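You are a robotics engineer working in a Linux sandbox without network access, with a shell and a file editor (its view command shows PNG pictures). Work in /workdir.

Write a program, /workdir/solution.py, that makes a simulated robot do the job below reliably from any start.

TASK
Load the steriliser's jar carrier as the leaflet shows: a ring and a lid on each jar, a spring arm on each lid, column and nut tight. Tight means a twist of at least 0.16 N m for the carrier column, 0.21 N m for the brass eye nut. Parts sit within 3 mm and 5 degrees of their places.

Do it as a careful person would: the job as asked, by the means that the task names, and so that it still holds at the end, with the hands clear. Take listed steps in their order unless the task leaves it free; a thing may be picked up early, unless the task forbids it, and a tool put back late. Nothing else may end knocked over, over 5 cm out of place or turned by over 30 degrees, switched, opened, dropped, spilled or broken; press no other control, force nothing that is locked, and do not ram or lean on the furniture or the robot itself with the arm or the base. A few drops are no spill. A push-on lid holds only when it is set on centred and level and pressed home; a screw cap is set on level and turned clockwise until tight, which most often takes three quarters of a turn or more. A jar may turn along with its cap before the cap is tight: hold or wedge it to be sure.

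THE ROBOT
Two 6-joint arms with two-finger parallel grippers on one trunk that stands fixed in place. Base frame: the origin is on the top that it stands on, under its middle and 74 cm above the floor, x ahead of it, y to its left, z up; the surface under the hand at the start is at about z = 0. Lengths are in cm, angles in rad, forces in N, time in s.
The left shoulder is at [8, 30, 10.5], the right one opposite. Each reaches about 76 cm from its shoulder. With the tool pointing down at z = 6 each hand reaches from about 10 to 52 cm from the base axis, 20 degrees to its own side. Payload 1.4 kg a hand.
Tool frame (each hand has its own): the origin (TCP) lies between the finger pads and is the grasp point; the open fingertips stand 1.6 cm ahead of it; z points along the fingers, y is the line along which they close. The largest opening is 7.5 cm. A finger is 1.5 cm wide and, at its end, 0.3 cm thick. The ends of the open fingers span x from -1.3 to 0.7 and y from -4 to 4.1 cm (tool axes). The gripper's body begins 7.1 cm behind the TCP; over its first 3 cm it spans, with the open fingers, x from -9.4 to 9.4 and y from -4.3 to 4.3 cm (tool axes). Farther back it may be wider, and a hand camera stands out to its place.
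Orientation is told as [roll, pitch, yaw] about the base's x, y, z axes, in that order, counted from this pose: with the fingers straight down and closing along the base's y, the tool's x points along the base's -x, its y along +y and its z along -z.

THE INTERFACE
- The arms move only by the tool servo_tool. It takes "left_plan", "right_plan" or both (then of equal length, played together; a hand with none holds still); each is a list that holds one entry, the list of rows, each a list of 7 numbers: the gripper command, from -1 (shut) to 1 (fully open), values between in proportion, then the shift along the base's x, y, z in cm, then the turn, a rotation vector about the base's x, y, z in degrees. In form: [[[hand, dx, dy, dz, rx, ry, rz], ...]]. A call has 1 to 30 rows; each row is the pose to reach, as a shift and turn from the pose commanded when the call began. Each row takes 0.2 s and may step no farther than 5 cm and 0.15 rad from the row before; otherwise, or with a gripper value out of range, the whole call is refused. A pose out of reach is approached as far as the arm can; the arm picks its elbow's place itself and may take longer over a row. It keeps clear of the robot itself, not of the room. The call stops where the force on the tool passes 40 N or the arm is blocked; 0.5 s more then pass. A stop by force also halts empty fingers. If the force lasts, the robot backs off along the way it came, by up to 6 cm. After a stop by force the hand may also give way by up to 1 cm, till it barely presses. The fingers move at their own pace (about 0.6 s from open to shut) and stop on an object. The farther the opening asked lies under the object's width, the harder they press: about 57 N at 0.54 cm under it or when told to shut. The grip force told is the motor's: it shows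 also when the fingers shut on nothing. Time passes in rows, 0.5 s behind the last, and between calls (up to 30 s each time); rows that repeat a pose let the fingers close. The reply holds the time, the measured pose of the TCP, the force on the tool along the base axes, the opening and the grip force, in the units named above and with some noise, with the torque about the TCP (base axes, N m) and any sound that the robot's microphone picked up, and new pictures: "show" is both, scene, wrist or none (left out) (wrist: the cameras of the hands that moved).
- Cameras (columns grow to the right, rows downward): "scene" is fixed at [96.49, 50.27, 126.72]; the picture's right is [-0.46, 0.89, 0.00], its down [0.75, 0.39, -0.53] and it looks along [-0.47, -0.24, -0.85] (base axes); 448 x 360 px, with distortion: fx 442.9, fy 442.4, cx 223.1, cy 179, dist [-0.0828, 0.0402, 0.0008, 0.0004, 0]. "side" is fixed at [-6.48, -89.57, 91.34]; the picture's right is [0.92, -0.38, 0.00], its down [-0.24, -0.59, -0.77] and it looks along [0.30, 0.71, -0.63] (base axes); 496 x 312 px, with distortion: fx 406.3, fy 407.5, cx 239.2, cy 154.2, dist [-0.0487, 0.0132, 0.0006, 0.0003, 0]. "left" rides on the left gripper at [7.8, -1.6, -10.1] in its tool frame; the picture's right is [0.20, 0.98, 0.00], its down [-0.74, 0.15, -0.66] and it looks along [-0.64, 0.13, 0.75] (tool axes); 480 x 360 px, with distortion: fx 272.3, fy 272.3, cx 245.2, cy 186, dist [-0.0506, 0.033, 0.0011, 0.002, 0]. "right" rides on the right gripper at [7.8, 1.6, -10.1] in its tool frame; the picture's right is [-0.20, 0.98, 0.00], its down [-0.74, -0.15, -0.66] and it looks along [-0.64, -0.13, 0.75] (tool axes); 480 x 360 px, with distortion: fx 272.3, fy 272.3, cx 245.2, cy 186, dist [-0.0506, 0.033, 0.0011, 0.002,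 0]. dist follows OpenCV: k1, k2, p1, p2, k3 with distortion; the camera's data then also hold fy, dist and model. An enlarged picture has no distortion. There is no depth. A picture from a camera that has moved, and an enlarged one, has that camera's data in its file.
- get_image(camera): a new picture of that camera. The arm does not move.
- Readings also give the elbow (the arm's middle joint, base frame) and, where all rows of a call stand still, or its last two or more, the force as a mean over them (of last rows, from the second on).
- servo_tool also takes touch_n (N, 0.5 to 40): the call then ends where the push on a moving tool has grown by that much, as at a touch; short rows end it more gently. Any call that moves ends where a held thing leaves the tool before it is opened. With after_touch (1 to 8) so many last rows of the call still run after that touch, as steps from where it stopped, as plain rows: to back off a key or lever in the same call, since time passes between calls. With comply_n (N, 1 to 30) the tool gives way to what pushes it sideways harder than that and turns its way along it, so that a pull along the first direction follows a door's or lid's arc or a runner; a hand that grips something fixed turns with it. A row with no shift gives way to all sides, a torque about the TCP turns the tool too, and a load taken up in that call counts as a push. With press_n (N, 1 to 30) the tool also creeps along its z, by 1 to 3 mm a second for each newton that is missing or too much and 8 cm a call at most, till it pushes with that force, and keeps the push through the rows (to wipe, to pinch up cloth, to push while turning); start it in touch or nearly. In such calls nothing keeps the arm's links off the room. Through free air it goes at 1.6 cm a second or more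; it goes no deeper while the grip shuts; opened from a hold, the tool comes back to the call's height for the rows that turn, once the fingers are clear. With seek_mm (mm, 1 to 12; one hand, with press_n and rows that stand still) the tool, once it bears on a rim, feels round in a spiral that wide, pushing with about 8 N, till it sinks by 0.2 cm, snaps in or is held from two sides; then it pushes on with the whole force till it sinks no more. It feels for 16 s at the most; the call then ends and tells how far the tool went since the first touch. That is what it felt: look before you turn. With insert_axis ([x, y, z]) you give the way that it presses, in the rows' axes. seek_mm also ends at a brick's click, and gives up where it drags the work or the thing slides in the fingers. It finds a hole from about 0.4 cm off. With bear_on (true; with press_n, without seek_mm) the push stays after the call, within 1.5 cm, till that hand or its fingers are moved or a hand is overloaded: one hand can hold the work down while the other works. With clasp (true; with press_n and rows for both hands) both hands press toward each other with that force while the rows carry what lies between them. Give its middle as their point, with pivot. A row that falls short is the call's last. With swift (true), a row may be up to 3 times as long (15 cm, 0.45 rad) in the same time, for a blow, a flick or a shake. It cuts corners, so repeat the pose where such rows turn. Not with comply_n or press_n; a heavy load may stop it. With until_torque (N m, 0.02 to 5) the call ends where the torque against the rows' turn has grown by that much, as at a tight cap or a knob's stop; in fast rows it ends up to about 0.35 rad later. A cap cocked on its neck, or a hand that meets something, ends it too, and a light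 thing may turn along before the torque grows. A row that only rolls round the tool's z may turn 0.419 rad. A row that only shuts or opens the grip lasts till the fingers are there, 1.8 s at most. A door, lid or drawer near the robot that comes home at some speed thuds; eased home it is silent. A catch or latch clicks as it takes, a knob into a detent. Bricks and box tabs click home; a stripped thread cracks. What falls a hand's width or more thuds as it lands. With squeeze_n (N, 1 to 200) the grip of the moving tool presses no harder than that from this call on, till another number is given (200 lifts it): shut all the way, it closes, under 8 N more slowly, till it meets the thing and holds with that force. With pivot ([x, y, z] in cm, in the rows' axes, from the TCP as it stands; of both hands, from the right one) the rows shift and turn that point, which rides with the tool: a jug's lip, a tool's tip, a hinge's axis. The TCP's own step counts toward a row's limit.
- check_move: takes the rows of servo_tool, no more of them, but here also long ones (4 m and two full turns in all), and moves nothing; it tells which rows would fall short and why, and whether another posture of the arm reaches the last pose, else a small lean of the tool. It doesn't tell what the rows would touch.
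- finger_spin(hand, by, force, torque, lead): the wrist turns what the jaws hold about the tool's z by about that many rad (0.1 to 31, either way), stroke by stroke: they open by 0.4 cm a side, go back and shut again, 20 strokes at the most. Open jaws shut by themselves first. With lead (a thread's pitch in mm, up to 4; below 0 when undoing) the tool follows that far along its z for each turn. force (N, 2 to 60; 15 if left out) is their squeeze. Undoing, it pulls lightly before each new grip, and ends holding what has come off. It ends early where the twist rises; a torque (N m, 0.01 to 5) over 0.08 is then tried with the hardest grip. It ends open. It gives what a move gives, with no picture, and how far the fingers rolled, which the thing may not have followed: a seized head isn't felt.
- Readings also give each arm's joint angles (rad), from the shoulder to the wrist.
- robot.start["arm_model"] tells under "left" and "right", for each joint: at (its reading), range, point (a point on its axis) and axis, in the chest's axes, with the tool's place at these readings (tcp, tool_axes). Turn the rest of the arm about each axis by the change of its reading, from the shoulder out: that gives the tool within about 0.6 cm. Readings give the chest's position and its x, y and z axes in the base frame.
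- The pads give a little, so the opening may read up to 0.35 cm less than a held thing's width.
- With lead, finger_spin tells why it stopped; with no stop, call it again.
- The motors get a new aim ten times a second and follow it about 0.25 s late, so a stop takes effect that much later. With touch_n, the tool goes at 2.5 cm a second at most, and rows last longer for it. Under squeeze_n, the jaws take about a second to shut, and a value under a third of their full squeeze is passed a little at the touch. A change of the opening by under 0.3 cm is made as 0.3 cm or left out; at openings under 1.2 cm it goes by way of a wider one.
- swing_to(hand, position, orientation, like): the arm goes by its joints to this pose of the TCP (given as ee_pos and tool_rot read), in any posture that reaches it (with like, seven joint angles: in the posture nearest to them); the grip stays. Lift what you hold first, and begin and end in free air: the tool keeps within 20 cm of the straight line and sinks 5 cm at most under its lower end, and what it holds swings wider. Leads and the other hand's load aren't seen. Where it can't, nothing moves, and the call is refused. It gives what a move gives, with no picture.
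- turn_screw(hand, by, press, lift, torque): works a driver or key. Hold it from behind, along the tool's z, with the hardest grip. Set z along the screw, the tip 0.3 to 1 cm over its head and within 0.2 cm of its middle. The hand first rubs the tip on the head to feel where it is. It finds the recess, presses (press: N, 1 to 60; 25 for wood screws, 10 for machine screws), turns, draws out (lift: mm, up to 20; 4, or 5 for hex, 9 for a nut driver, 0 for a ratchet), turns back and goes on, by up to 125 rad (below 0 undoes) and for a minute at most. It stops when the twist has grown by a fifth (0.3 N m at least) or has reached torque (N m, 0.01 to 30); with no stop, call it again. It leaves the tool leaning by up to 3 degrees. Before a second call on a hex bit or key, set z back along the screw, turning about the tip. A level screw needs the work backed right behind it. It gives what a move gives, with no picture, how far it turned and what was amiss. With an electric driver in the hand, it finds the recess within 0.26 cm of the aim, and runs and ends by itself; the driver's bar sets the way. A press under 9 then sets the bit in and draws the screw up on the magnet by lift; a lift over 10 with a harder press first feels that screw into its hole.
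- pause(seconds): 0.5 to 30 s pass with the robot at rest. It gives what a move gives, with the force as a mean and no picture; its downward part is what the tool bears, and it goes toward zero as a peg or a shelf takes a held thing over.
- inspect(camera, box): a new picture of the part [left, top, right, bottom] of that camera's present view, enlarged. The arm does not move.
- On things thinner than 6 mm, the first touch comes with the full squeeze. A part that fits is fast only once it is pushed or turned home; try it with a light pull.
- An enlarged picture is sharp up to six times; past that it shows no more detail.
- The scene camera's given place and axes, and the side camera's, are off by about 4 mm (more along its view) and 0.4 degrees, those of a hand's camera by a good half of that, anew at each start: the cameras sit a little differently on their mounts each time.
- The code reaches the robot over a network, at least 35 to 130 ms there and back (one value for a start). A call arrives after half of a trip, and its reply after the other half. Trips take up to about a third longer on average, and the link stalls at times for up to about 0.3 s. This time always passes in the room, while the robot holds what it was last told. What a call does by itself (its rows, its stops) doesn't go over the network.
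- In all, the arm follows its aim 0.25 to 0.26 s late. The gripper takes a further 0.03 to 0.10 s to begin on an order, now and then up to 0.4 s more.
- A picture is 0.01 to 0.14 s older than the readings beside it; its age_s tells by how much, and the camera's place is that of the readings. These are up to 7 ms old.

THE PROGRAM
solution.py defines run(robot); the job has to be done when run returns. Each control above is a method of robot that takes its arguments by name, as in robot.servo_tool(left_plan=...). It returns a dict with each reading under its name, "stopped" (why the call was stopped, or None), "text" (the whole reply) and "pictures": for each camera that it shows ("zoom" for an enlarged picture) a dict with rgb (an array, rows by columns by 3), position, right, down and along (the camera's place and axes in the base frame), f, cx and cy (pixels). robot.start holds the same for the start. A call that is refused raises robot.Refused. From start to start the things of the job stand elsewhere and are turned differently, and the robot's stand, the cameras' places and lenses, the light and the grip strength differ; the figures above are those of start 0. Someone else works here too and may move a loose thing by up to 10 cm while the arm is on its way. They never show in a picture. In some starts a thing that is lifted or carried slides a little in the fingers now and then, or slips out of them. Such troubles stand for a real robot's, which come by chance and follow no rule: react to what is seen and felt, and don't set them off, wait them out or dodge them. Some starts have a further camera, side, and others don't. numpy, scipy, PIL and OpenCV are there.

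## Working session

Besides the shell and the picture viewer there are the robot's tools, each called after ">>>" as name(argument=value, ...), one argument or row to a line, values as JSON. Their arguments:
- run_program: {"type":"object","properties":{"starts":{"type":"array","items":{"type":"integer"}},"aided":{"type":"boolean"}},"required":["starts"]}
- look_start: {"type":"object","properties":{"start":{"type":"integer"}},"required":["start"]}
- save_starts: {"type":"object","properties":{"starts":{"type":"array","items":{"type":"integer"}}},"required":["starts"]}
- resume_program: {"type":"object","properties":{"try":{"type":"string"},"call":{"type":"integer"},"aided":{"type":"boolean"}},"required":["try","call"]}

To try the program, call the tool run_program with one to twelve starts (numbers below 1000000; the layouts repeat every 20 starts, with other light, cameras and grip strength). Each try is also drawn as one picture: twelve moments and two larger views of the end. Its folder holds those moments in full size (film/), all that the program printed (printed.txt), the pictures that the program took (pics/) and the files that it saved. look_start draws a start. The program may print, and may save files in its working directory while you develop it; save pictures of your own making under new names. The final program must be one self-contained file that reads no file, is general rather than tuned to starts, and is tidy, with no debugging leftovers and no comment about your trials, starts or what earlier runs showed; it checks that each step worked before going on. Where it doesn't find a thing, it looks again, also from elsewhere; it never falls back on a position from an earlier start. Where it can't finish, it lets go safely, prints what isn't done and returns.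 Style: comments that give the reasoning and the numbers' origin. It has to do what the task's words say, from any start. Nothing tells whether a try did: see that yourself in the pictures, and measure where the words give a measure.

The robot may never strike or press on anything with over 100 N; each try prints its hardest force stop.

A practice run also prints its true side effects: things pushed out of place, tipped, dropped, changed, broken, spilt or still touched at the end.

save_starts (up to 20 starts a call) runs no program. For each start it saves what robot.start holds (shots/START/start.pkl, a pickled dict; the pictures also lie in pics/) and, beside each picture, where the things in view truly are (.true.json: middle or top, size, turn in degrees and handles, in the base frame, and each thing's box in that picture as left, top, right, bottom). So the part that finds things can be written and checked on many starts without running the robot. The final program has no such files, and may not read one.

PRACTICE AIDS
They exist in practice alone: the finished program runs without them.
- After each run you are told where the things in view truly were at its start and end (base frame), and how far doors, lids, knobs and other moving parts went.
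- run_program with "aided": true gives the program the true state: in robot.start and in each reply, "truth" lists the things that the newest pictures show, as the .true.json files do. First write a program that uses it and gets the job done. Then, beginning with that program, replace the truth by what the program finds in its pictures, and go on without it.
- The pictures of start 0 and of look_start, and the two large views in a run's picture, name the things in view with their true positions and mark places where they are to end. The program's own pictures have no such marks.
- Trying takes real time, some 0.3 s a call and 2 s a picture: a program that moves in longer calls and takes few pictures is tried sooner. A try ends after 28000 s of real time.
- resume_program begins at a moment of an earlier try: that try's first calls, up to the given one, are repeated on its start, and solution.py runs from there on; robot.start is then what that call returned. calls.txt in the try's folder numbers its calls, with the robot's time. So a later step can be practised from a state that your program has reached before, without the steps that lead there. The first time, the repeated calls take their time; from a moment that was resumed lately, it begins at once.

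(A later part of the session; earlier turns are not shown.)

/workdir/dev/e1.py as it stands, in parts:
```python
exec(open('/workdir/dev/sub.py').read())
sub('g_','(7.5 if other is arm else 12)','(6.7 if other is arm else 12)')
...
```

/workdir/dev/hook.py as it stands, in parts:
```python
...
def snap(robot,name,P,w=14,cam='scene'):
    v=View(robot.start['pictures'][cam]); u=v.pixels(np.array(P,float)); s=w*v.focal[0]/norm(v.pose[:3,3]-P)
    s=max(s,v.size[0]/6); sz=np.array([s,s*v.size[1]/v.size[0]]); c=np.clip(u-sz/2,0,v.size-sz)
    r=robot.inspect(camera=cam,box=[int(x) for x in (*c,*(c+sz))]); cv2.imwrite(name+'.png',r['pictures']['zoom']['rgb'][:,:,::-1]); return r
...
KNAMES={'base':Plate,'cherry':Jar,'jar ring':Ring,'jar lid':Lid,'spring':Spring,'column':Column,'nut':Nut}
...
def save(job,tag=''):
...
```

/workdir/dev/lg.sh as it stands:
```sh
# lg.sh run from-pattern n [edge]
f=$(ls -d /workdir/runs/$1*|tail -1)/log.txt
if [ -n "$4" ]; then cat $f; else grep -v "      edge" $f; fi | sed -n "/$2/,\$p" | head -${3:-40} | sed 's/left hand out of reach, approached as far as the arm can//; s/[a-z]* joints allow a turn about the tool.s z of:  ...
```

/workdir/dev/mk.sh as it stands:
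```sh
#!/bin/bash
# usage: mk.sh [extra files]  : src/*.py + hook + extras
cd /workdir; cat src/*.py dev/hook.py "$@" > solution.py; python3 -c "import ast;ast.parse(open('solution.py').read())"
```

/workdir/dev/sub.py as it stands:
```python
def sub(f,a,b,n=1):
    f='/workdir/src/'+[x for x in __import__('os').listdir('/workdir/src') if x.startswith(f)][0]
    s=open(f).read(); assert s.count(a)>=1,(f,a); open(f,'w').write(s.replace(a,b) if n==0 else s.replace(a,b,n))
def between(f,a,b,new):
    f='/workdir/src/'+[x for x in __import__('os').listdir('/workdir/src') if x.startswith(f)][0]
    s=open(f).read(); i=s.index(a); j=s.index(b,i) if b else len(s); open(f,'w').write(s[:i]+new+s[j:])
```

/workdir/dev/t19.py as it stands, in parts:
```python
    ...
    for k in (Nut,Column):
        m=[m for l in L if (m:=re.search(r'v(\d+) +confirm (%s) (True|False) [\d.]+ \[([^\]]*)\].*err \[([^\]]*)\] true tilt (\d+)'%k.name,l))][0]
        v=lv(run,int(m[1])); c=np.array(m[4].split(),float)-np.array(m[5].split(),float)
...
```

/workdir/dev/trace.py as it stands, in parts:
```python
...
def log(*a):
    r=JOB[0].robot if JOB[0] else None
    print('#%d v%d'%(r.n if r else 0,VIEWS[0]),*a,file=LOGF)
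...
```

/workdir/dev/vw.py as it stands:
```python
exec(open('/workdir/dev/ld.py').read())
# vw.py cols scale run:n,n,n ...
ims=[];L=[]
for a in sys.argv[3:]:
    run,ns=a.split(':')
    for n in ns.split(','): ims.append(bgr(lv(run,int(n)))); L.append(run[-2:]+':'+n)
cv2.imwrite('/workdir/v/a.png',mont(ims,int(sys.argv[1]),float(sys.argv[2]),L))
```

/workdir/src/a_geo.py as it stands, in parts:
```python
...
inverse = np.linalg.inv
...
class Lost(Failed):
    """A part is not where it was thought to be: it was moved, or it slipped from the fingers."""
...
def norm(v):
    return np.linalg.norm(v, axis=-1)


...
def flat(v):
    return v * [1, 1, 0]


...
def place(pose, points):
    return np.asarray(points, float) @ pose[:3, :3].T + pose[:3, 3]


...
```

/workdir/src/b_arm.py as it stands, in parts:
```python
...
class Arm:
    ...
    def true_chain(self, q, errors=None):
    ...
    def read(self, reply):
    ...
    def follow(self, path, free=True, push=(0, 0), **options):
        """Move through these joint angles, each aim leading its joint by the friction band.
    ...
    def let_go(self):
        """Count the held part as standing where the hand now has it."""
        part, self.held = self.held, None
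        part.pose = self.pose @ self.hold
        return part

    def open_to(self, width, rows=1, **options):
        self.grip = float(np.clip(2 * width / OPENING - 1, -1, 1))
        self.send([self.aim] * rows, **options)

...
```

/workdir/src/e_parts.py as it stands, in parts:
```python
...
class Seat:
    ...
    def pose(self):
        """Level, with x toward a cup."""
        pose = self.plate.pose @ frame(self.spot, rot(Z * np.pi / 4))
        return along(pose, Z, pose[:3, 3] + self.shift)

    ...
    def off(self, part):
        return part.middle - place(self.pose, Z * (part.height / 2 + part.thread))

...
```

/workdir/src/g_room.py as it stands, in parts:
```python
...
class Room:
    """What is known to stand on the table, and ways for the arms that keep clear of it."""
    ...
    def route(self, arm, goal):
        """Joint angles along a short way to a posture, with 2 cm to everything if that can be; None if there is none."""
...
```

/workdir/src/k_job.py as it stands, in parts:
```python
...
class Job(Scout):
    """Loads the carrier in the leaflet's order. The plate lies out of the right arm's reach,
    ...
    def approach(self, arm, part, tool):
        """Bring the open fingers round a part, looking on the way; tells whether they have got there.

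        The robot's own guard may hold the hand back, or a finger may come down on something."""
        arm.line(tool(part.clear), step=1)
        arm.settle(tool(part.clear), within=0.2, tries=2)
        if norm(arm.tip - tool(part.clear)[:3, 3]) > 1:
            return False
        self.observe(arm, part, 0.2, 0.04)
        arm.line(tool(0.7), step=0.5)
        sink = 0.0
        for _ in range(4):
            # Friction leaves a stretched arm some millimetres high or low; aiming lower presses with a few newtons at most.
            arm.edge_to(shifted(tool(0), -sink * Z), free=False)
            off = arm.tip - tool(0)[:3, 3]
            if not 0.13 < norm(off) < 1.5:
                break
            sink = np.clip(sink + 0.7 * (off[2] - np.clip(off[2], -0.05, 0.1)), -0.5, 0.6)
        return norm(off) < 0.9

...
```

```bash
cd /workdir; for r in runs/042*; do echo "== ${r:14}"; grep "tighten" $r/log.txt | sed 's/  */ /g; s/\[ /[/g; s/ \]/]/g; s/\([^0-9]\)0\.\([0-9]\)/\1.\2/g; s/\.0,/,/g' | cut -c1-150;  grep -v "      edge" $r/log.txt | grep "FAILED\|False\|!!\|stopped\|SURVEY\|NUDGE\|thud\|crack" | grep -v "stroke\|torque\|tighten\|plate False" | sed 's/  */ /g; s/\[ /[/g; s/ \]/]/g; s/true tilt/tt/; s/\([^0-9]\)0\.\([0-9]\)/\1.\2/g; s/; the commanded.*//; s/servo_tool stopped: stopped in//' | cut -c1-110 | tail -n +2 | head -14; done
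```

```text
== 103
#309 v80 tighten True [.27 .16 .08] [.4 1.4 2.9] [(-90, 1.0), (159, 1.5), (-120, 6.1), (-172, 2.2)]
#920 v212 tighten False [.12 .11 .16 .21 .19 .13 .16 .19] [-.5 -.5 13.4] [(-90, 1.0), (45, 9.1), (-120, 6.1), (8, 12.0)]
#950 v221 tighten False [.18 .14 .26 .25 .33 .31 .33 .36] [.5 -2.1 13.4] [(-90, 1.0), (45, 9.1), (-120, 6.1), (-28, 12.0)]
#975 v228 tighten True [.07 .22 .31 .37 .44 .07] [1.8 .5 2.7] [(-90, 1.0), (45, 9.1), (-120, 6.1), (-43, 12.0)]
== 104
#318 v84 tighten True [.17 .15] [-.8 -.8 2.1] [(-7, 1.0), (-16, 1.5), (-139, 6.1), (52, 2.2)]
#906 v214 tighten False [.19 .14 .18 .23 .25 .26 .24 .22] [-.3 -1.4 12.5] [(-7, 1.0), (-52, 9.1), (-139, 6.1), (40, 12.0)]
#937 v223 tighten False [.21 .12 .21 .3 .3 .26 .3 .33] [-1.5 .6 12.2] [(-7, 1.0), (-52, 9.1), (-139, 6.1), (11, 12.0)]
#965 v231 tighten True [.07 .24 .33 .36 .34 .08 .12] [-.2 -.3 2.] [(-7, 1.0), (-52, 9.1), (-139, 6.1), (-3, 12.0)]
== 105
#354 v101 tighten True [.18 .13 .06] [-.9 -.2 2.5] [(-90, 1.0), (75, 1.5), (135, 6.1), (24, 2.2)]
#968 v238 tighten False [.22 .18 .19 .18 .13 .17 .26 .24] [.7 1. 14.6] [(-90, 1.0), (-45, 9.1), (135, 6.1), (49, 12.0)]
#998 v247 tighten False [.22 .21 .29 .27 .35 .36 .23 .16] [-.5 .7 12.8] [(-90, 1.0), (-45, 9.1), (135, 6.1), (17, 12.0)]
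#1028 v256 tighten True [.35 .35 .25 .22 .06 .32 .12 .05] [-1.4 -1.1 .1] [(-90, 1.0), (-45, 9.1), (135, 6.1), (2, 12.0)]
#97 v43 SURVEY
#673 v186 took False w 7.48 None
== 107
#343 v90 tighten True [.16 .18 .21 .15 .02 -.16 .06 .05] [.3 .3 1.6] [(179, 1.0), (-3, 1.8), (75, 6.1), (-150, 1.4)]
#977 v228 tighten False [.02 .11 .14 .13 .12 .19 .16 .25] [0. -1.4 13.4] [(179, 1.0), (44, 9.1), (75, 6.1), (-30, 12.0)]
#1007 v237 tighten False [.19 .2 .23 .15 .05 .2 .24 .31] [-2.1 -.8 12.7] [(179, 1.0), (44, 9.1), (75, 6.1), (-58, 12.0)]
#1035 v245 tighten True [.13 .1 .23 .35 .37 .38 .4] [-.7 -.7 14.2] [(179, 1.0), (44, 9.1), (75, 6.1), (-78, 12.0)]
== 109
#331 v85 tighten True [.28 .09 .07] [-1. .7 1.1] [(167, 1.0), (-45, 2.5), (-134, 6.1), (98, 1.4)]
#957 v220 tighten False [.17 .21 .15 .21 .27 .23 .22 .3] [-.6 .3 12.8] [(167, 1.0), (-149, 9.1), (-134, 6.1), (-71, 12.0)]
#979 v226 tighten True [.31 .26 .38 .05 .08] [-.7 1.4 .5] [(167, 1.0), (-149, 9.1), (-134, 6.1), (-91, 12.0)]
== 112
#295 v79 tighten True [.13 .04] [.4 -.4 1.6] [(-87, 1.0), (-50, 1.5), (-158, 6.1), (-46, 2.2)]
#1005 v242 tighten False [.17 .21 .2 .31 .32 .19 .15 .25] [-1.2 .2 12.1] [(-87, 1.0), (-41, 9.1), (-158, 6.1), (53, 12.0)]
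#1035 v251 tighten False [.23 .26 .29 .38 .09 .32 .24 .11] [2.2 -.6 17.2] [(-87, 1.0), (-41, 9.1), (-158, 6.1), (27, 12.0)]
#1056 v257 tighten True [.26 .15 .39 .11 .17] [.4 .4 1.4] [(-87, 1.0), (-41, 9.1), (-158, 6.1), (22, 12.0)]
#486 v128 [ row 19 (left hand): the held thing left the tool
#486 v128 !! line_up Lost the ring is not where it was
#562 v150 check ring False off [-.03 .3 .58] [-13.57 1.73 -0.]
#562 v150 NUDGE [-.03 .3 .58] [.03 .23 .97]
#694 v183 see lid False .03 moved [0. 0. 0.] .0deg tilt .3 err [4.66 -5.13 -.04] tt 0
#702 v183 !! take Lost the lid is not where it was
#750 v198 [ row 6 (left hand): the held thing left the tool
#750 v198 !! line Lost the spring is not where it was
== 113
#320 v85 tighten True [.29 .15 -.04 -.21 .07 .11] [.3 -.2 2.8] [(-101, 1.0), (3, 1.5), (152, 6.1), (-53, 2.2)]
#962 v228 tighten False [.2 .18 .19 .19 .17 .3 .26 .2] [1. -.5 13.9] [(-101, 1.0), (-56, 9.1), (152, 6.1), (-48, 12.0)]
#989 v236 tighten True [.17 .38 .11 .3 .33 .3 .08] [.8 .2 1.2] [(-101, 1.0), (-56, 9.1), (152, 6.1), (-69, 12.0)]
#648 v171 see lid False .08 moved [0. 0. 0.] .0deg tilt 11.6 err [-3.3 -8.02 .63] tt 0
#655 v171 !! take Lost the lid is not where it was
== 114
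#325 v84 tighten True [.21 .2 -.01 -.16 .27 .12 .12] [.4 -.5 2.9] [(-91, 1.0), (3, 1.4), (106, 6.1), (-5, 1.4)]
#966 v226 tighten False [.12 .14 .18 .24 .18 .3 .15 .12] [.7 -1. 13.2] [(-91, 1.0), (44, 9.1), (106, 6.1), (14, 12.0)]
#997 v235 tighten True [.29 .24 .25 .31 .24 .37 .45 .42] [-.7 -1.5 13.2] [(-91, 1.0), (45, 9.1), (106, 6.1), (-23, 12.0)]
#657 v169 see lid False .04 moved [0. 0. 0.] .0deg tilt 12.4 err [-3.23 5.22 .42] tt 0
#657 v169 !! take Lost the lid is not where it was
== 115
#304 v78 tighten True [.09 .09] [-.9 1.5 1.8] [(-96, 1.0), (-25, 1.5), (41, 6.1), (54, 2.2)]
#975 v226 tighten False [.11 .11 .22 .16 .2 .29 .21 .25] [.3 -.5 13.7] [(-96, 1.0), (-50, 9.1), (41, 6.1), (-113, 12.0)]
#1007 v235 tighten False [.27 .14 .07 .21 .24 .26 .3 .42] [-.6 -.6 12.4] [(-96, 1.0), (-50, 9.1), (41, 6.1), (-136, 12.0)]
#1034 v242 tighten True [.05 .21 .3 .41 .4 .1] [.2 .4 1.1] [(-96, 1.0), (-51, 9.1), (41, 6.1), (-152, 12.0)]
#570 v148 see lid False .03 moved [0. 0. 0.] .0deg tilt .4 err [3.76 7.13 .02] tt 0
#578 v148 !! take Lost the lid is not where it was
== 117
#317 v83 tighten True [-.11 .16 .2 .27 .12 .11] [.6 0. 2.6] [(-17, 1.0), (-45, 2.5), (-73, 6.1), (94, 1.4)]
#909 v213 tighten False [.12 .13 .13 .21 .26 .25 .24 .28] [.1 -.3 12.9] [(-17, 1.0), (-152, 9.1), (-73, 6.1), (119, 12.0)]
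#931 v219 tighten True [.26 .39 .33 .37 .43] [.7 -1.4 14.6] [(-17, 1.0), (-152, 9.1), (-73, 6.1), (99, 12.0)]
== 118
#310 v79 tighten True [.16 .13] [.7 1.2 3.6] [(-95, 1.0), (-16, 1.5), (14, 6.1), (-154, 1.4)]
#1009 v241 tighten False [.15 .09 .12 .24 .16 .26 .25 .25] [.7 .5 12.8] [(-95, 1.0), (129, 9.1), (14, 6.1), (-142, 12.0)]
#1040 v250 tighten False [.07 .1 .22 .27 .27 .32 .27 .47] [-1.3 -1. 12.7] [(-96, 1.0), (129, 9.1), (14, 6.1), (-168, 12.0)]
#1065 v257 tighten True [-.07 .13 .38 .31 .45 .36] [0. -.6 12.6] [(-96, 1.0), (129, 9.1), (14, 6.1), (179, 12.0)]
#402 v101 see jar False .03 moved [0. 0. 0.] .0deg tilt 11.8 err [-3.03 9.54 .06] tt 0
#402 v101 !! take Lost the jar is not where it was
#542 v140 !! take Lost the ring is not where it was
#750 v197 [ row 6 (left hand): the held thing left the tool
#750 v197 !! set_down Lost the eye nut is not where it was
== 120
#297 v80 tighten True [.28 .11 .1] [-1.1 -.1 1.4] [(77, 1.0), (-45, 2.5), (106, 6.1), (161, 2.2)]
#951 v222 tighten False [.22 .23 .15 .22 .33 .24 .23 .3] [-.7 -.9 11.6] [(77, 1.0), (-58, 9.1), (106, 6.1), (-96, 12.0)]
#979 v230 tighten True [.11 .12 .3 .29 .38 .39 .04] [.3 -.7 1.4] [(77, 1.0), (-57, 9.1), (106, 6.1), (-118, 12.0)]
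#388 v102 took False w 7.46 None
#734 v192 took False w 4.45 None
```

```bash
cd /workdir; cat > dev/inject.py <<'E'

# dev only: drop parts over the carrier
INJ={'rng':None,'done':set(),'p':{Jar:.3,Ring:.3,Lid:.4,Spring:.8,Nut:.8,Column:.5},'on':False}
_lu=Job.line_up
def line_up(s,arm,seat):
    if INJ['rng'] is None: INJ['rng']=np.random.default_rng(int(abs(s.plate.pose[:2,3]).sum()*1e4))
    INJ['on']=s.step not in INJ['done'] and INJ['rng'].uniform()<INJ['p'][seat.kind]; INJ['done'].add(s.step)
    try: return _lu(s,arm,seat)
    finally: INJ['on']=False
Job.line_up=line_up
_tr=Room.travel
def travel(s,arm,goal):
    if INJ['on'] and arm.held:
        INJ['on']=False; path=s.route(arm,goal); job=JOB[0]
        near=[i for i,q in enumerate(path or []) if norm(flat(place(arm.true_chain(q)[0],arm.hold[:3,3])-job.plate.middle))<13]
        if near:
            k=INJ['rng'].choice(near); arm.follow(path[:k+1]); part=arm.let_go(); arm.open_to(part.width+1.2,4)
            save(job); r=job.robot.get_image(camera='scene'); c=[t for t in r.get('truth') or [] if [k for n,k in KNAMES.items() if n in t['name']][0] is type(part)]
            c=[t for t in c if not any(type(o) is type(part) and o is not part and norm(o.middle-place(job.W,np.array(t['centre'])))<1.2 for o in s.parts)]
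            loc=lambda p:place(inverse(job.plate.pose),p).round(1)
            log('DROP',part.name,loc(part.middle),'->',[(loc(place(job.W,np.array(t['centre']))),t['tilt']) for t in c]); snap(job.robot,'drop%02d'%job.step,job.plate.middle+4*Z,34)
            raise Lost(part)
    return _tr(s,arm,goal)
Room.travel=travel
E
bash dev/mk.sh dev/trace.py dev/inject.py; cat dev/res.py; bash dev/lg.sh 042_start105 "SURVEY" 22; bash dev/lg.sh 042_start118 "FILL 9" 12 e
```

```text
def run(robot):
    import glob
    now=robot.start; robot=_R(robot)
    c=[]
    for f in RES:
        class U(pickle.Unpickler):
            def persistent_load(s,n): return globals().get(n)
        j=U(open(f,'rb')).load()[0]; c.append((abs(j.left.reply['clock']-now['clock'])+norm(np.array(j.left.reply['left_ee_pos'])-now['left_ee_pos']),f))
    log(sorted(c)[0]); job=resume(robot,min(c)[1])
    for p in job.loaded:
        if isinstance(p,Jar):
            cup=min(place(job.plate.pose,Plate.cups),key=lambda c:norm(c-p.pose[:3,3])); p.pose=along(p.pose,Z,cup)
    job.calibrate_arms=job.survey0=lambda:None
    try: job.load(); print('loaded')
    except Failed as e: print('not done',e)
    for a in job.arms: job.park(a)
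    final(robot)
#97 v43 SURVEY
#144 v64 confirm jar True .54 [41.72 70.15 4.11] moved .3 tilt .2 err [.06 .39 -.19] tt 0
#146 v65 confirm jar True .57 [32.6 70.07 4.24] moved .2 tilt .3 err [-.06 .21 -.06] tt 0
#148 v66 confirm jar True .55 [2.87 64.23 3.53] moved .3 tilt .9 err [-.02 .33 .03] tt 0
#150 v67 confirm jar True .52 [14.35 62.29 3.42] moved .2 tilt .4 err [-.02 .12 -.08] tt 0
#152 v68 confirm column True .71 [14.44 49.26 1.56] moved .3 tilt 90.1 err [.03 .19 .16] tt 90
#154 v69 confirm spring True .42 [35.13 45.96 1.35] moved .2 tilt .2 err [-.04 .13 -.15] tt 0
#156 v70 confirm ring True .88 [22.96 12. 1.66] moved .4 tilt .9 err [.08 -.16 -.14] tt 0
#158 v71 confirm ring True .88 [31.96 11.82 1.67] moved .4 tilt 2.9 err [.08 -.04 -.13] tt 0
#160 v72 confirm lid True .38 [40.97 11.57 1.36] moved 1.2 tilt .1 err [.1 -.09 -.14] tt 0
#162 v73 confirm ring True .88 [22.7 2.5 1.73] moved .6 tilt .7 err [.13 -.17 -.07] tt 0
#164 v74 confirm lid True .38 [29.77 .49 1.44] moved .7 tilt .3 err [.02 -.2 -.06] tt 0
#169 v75 confirm eye nut True .65 [38.55 -4.47 2.29] moved 2.1 tilt 90.1 err [-.64 -.15 .09] tt 90
#171 v76 confirm lid True .29 [45.9 -5.42 1.4] moved 1.4 tilt 12.6 err [-.39 -.72 .2] tt 12
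#173 v77 confirm ring True .87 [21.74 -6.93 2.1] moved .3 tilt 2.3 err [-.61 -.1 .3] tt 0
#175 v78 confirm lid True .37 [34.54 -11.69 1.5] moved .7 tilt 2.7 err [-.57 -.61 0.] tt 0
#175 v78 FILL 1 column t=381.0
#175 v78 take left column [14.44 49.26 1.56] lean 55 tool z [-.17 .57 -.8]
#179 v79 see column True .64 moved [.02 -.21 -.07] .2deg tilt 89.8 err [.05 -.02 .1] tt 90
#182 v80 see column True .62 moved [.01 .05 .01] .1deg tilt 89.9 err [.06 .03 .11] tt 90
#185 v80 shut w 2.69 gf 32.2 miss [0. .01 .06] F [.2 -.1 .1] [-.1 1.1 .3] dt 1.9
#187 v81 see column held True .59 moved [.16 .1 -.05] .7deg tilt 90.1 err [-.11 .09 .1] tt 90
#527 v138 FILL 9 ring t=1021.9
#527 v138 take left ring [25.04 -14.93 1.83] lean 0 tool z [0. 0. -1.]
#530 v139 see ring True .88 moved [-.08 -.18 .21] .6deg tilt .4 err [.25 -.21 .24] tt 0
#532 v139 edge [-.9 .5 1.3] z 5.46 [1.3 -3. .7]
#533 v140 see ring True .88 moved [-.02 -.07 .05] .1deg tilt .4 err [.24 -.28 .3] tt 0
#535 v140 edge [.5 .7 5.9] z 3.97 [-1.4 2.2 -.7]
#536 v140 edge [1.4 -2.7 9.6] z 3.99 [-.2 .6 .9]
#537 v140 edge [.8 -1.9 11.3] z 3.90 [-.5 2.8 1.4]
#538 v140 edge [1.4 .1 9.9] z 3.77 [-.2 -.3 .9]
#539 v140 shut w .0 gf 16.9 miss [.13 .01 .97] F [-.2 -.3 .9] [.4 -.3 .9] dt 2.0
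#542 v140 !! take Lost the ring is not where it was
#542 v140 SEARCH ring [24.93 -15.17 2.1]
```

```bash
cd /workdir; bash dev/lg.sh 042_start118 "#542 v140 SEARCH" 14 e;  bash dev/lg.sh 041_start100 "FILL 9" 24 e; bash dev/lg.sh 041_start89 "FILL 9" 12 e; python3 dev/vw.py 3 0.8 042_start118:140 041_start100:142 041_start89:164
```

```text
#542 v140 SEARCH ring [24.93 -15.17 2.1]
#557 v146 confirm ring True .87 [25.01 -14.98 1.78] moved .1 tilt .6 err [.31 -.08 -.02] tt 0
#557 v146 take left ring [25.01 -14.98 1.78] lean 10 tool z [0. -.18 -.98]
#563 v147 see ring True .87 moved [-.23 -.26 .27] .3deg tilt .7 err [.08 -.34 .25] tt 0
#565 v147 edge [-.7 1.3 -6.5] z 4.76 [.6 -.1 -.9]
#566 v147 edge [-.1 1.3 -5.8] z 4.83 [1.1 -.6 -.5]
#567 v148 see ring True .86 moved [.02 .04 .06] .0deg tilt .7 err [.1 -.29 .32] tt 0
#569 v148 edge [.1 .5 .3] z 3.54 [1.1 -3.2 -.5]
#570 v148 shut w .65 gf 46.9 miss [.01 .05 .03] F [1.1 -3.2 -.5] [1.9 -3.6 1.5] dt 2.0
#572 v149 see ring held True .80 moved [-.05 -.04 -0.] 1.2deg tilt 2.9 err [.09 -.29 .11] tt 2
#572 v149 took True w .65 [-.06 -.04 .06]
#572 v149 put ring
#576 v150 plate True [-.05 .09 -.01] -.0deg .74
#577 v151 under [.01 -.03 -.02] .45 err [-.05 .09 .03] tt 0
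#536 v140 FILL 9 ring t=1051.7
#536 v140 take left ring [26.88 -25.18 1.71] lean 30 tool z [-.01 -.5 -.86]
#539 v141 see ring True .87 moved [.14 -.08 .32] .9deg tilt .7 err [-.03 -.03 .23] tt 0
#541 v142 see ring True .85 moved [-.15 -.04 .01] .1deg tilt .7 err [-.18 -.07 .25] tt 0
#543 v142 edge [.2 1.6 -2.3] z 3.25 [-.1 -.2 .7]
#544 v142 edge [.7 -1.1 1.2] z 3.72 [.2 -1.3 .2]
#545 v142 edge [-.1 -.8 -4.7] z 3.02 [-1.2 5.2 -1.6]
#546 v142 edge [-.2 1.1 3.3] z 4.10 [1.3 -3.8 1.9]
#547 v142 shut w .0 gf 33.5 miss [-.12 .17 .22] F [1.3 -3.8 1.9] [-2.7 5.2 -1.2] dt 2.0
#550 v142 !! take Lost the ring is not where it was
#550 v142 SEARCH ring [26.87 -25.3 2.05]
#564 v147 confirm ring True .88 [26.69 -24.8 1.68] moved .1 tilt .2 err [-.26 .02 -.12] tt 0
#564 v147 take left ring [26.69 -24.8 1.68] lean 30 tool z [.25 -.43 -.87]
#570 v148 see ring True .87 moved [.16 -.12 .33] .6deg tilt .5 err [-.1 -.1 .22] tt 0
#572 v149 see ring True .86 moved [-.02 -.01 .03] .1deg tilt .6 err [-.11 -.11 .25] tt 0
#574 v149 edge [1.6 -1.7 3.3] z 3.81 [1.3 -3.2 2.]
#575 v149 edge [1.2 -.1 3.] z 3.62 [.2 .5 .8]
#576 v149 edge [.6 -.1 2.6] z 3.54 [-2.1 3.9 -.5]
#577 v149 shut w .48 gf 13.9 miss [.06 -.02 .26] F [-2.1 3.9 -.5] [-1.6 4.3 -.4] dt 2.5
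#579 v150 see ring held True .78 moved [-.15 .2 -.12] .5deg tilt 1.0 err [-.03 -.14 .13] tt 0
#579 v150 took True w .48 [.42 -.03 .01]
#579 v150 put ring
#582 v151 plate False [0. 0. 0.] .0deg .28
#583 v152 under [.12 -.03 -.16] .46 err [.04 -.07 -.12] tt 0
#613 v162 FILL 9 ring t=1170.5
#613 v162 take left ring [27.83 -25.61 1.78] lean 40 tool z [0. -.65 -.76]
#616 v163 see ring True .80 moved [-.04 -.04 .18] .5deg tilt .8 err [.08 -.17 .16] tt 0
#618 v164 see ring True .77 moved [-.13 -.04 .03] .1deg tilt .8 err [-.05 -.21 .18] tt 0
#620 v164 edge [.1 1.7 -2.2] z 3.13 [-3.3 7.2 -1.7]
#621 v164 edge [1.1 -3.3 4.4] z 3.91 [-1. 2.6 .6]
#622 v164 edge [.3 .7 -2.] z 2.94 [-3.4 4.2 -1.1]
#623 v164 edge [2.1 -1.9 6.3] z 4.02 [-1.9 .7 .3]
#624 v164 shut w .0 gf 6.2 miss [.2 -.18 .61] F [-1.9 .7 .3] [.5 -.4 1.] dt 2.0
#627 v164 !! take Lost the ring is not where it was
#627 v164 SEARCH ring [27.66 -25.69 1.98]
#642 v170 confirm ring True .85 [27.82 -25.53 1.79] moved .2 tilt .6 err [.11 -.16 -.01] tt 0
```

View /workdir/v/a.png

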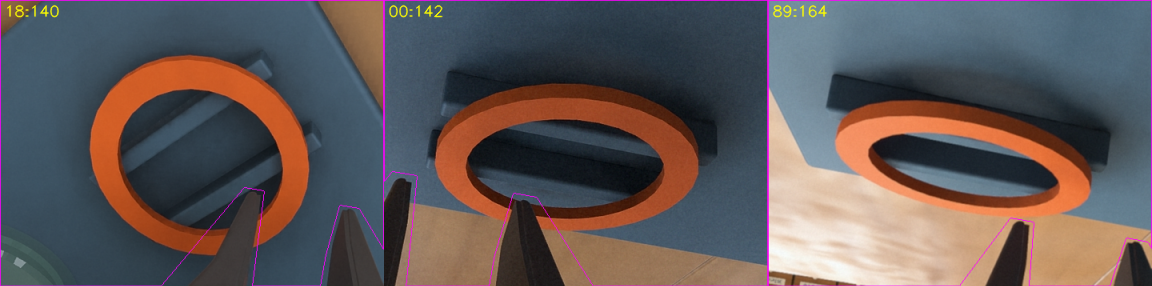

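```bash
cd /workdir; python3 - <<'E'
exec(open('dev/sub.py').read())
sub('k_','''            if not 0.13 < norm(off) < 1.5:
                break
            sink = np.clip(sink + 0.7 * (off[2] - np.clip(off[2], -0.05, 0.1)), -0.5, 0.6)
''','''            if norm(off) > 1.5 or (norm(flat(off)) < 0.2 and -0.3 < off[2] < 0.13):  # a little too deep does no harm
                break
            sink = np.clip(sink + 0.7 * (off[2] - np.clip(off[2], -0.25, 0.05)), -0.5, 0.6)
''')
E
bash dev/mk.sh dev/trace.py dev/inject.py
```

```text
(no output)
```

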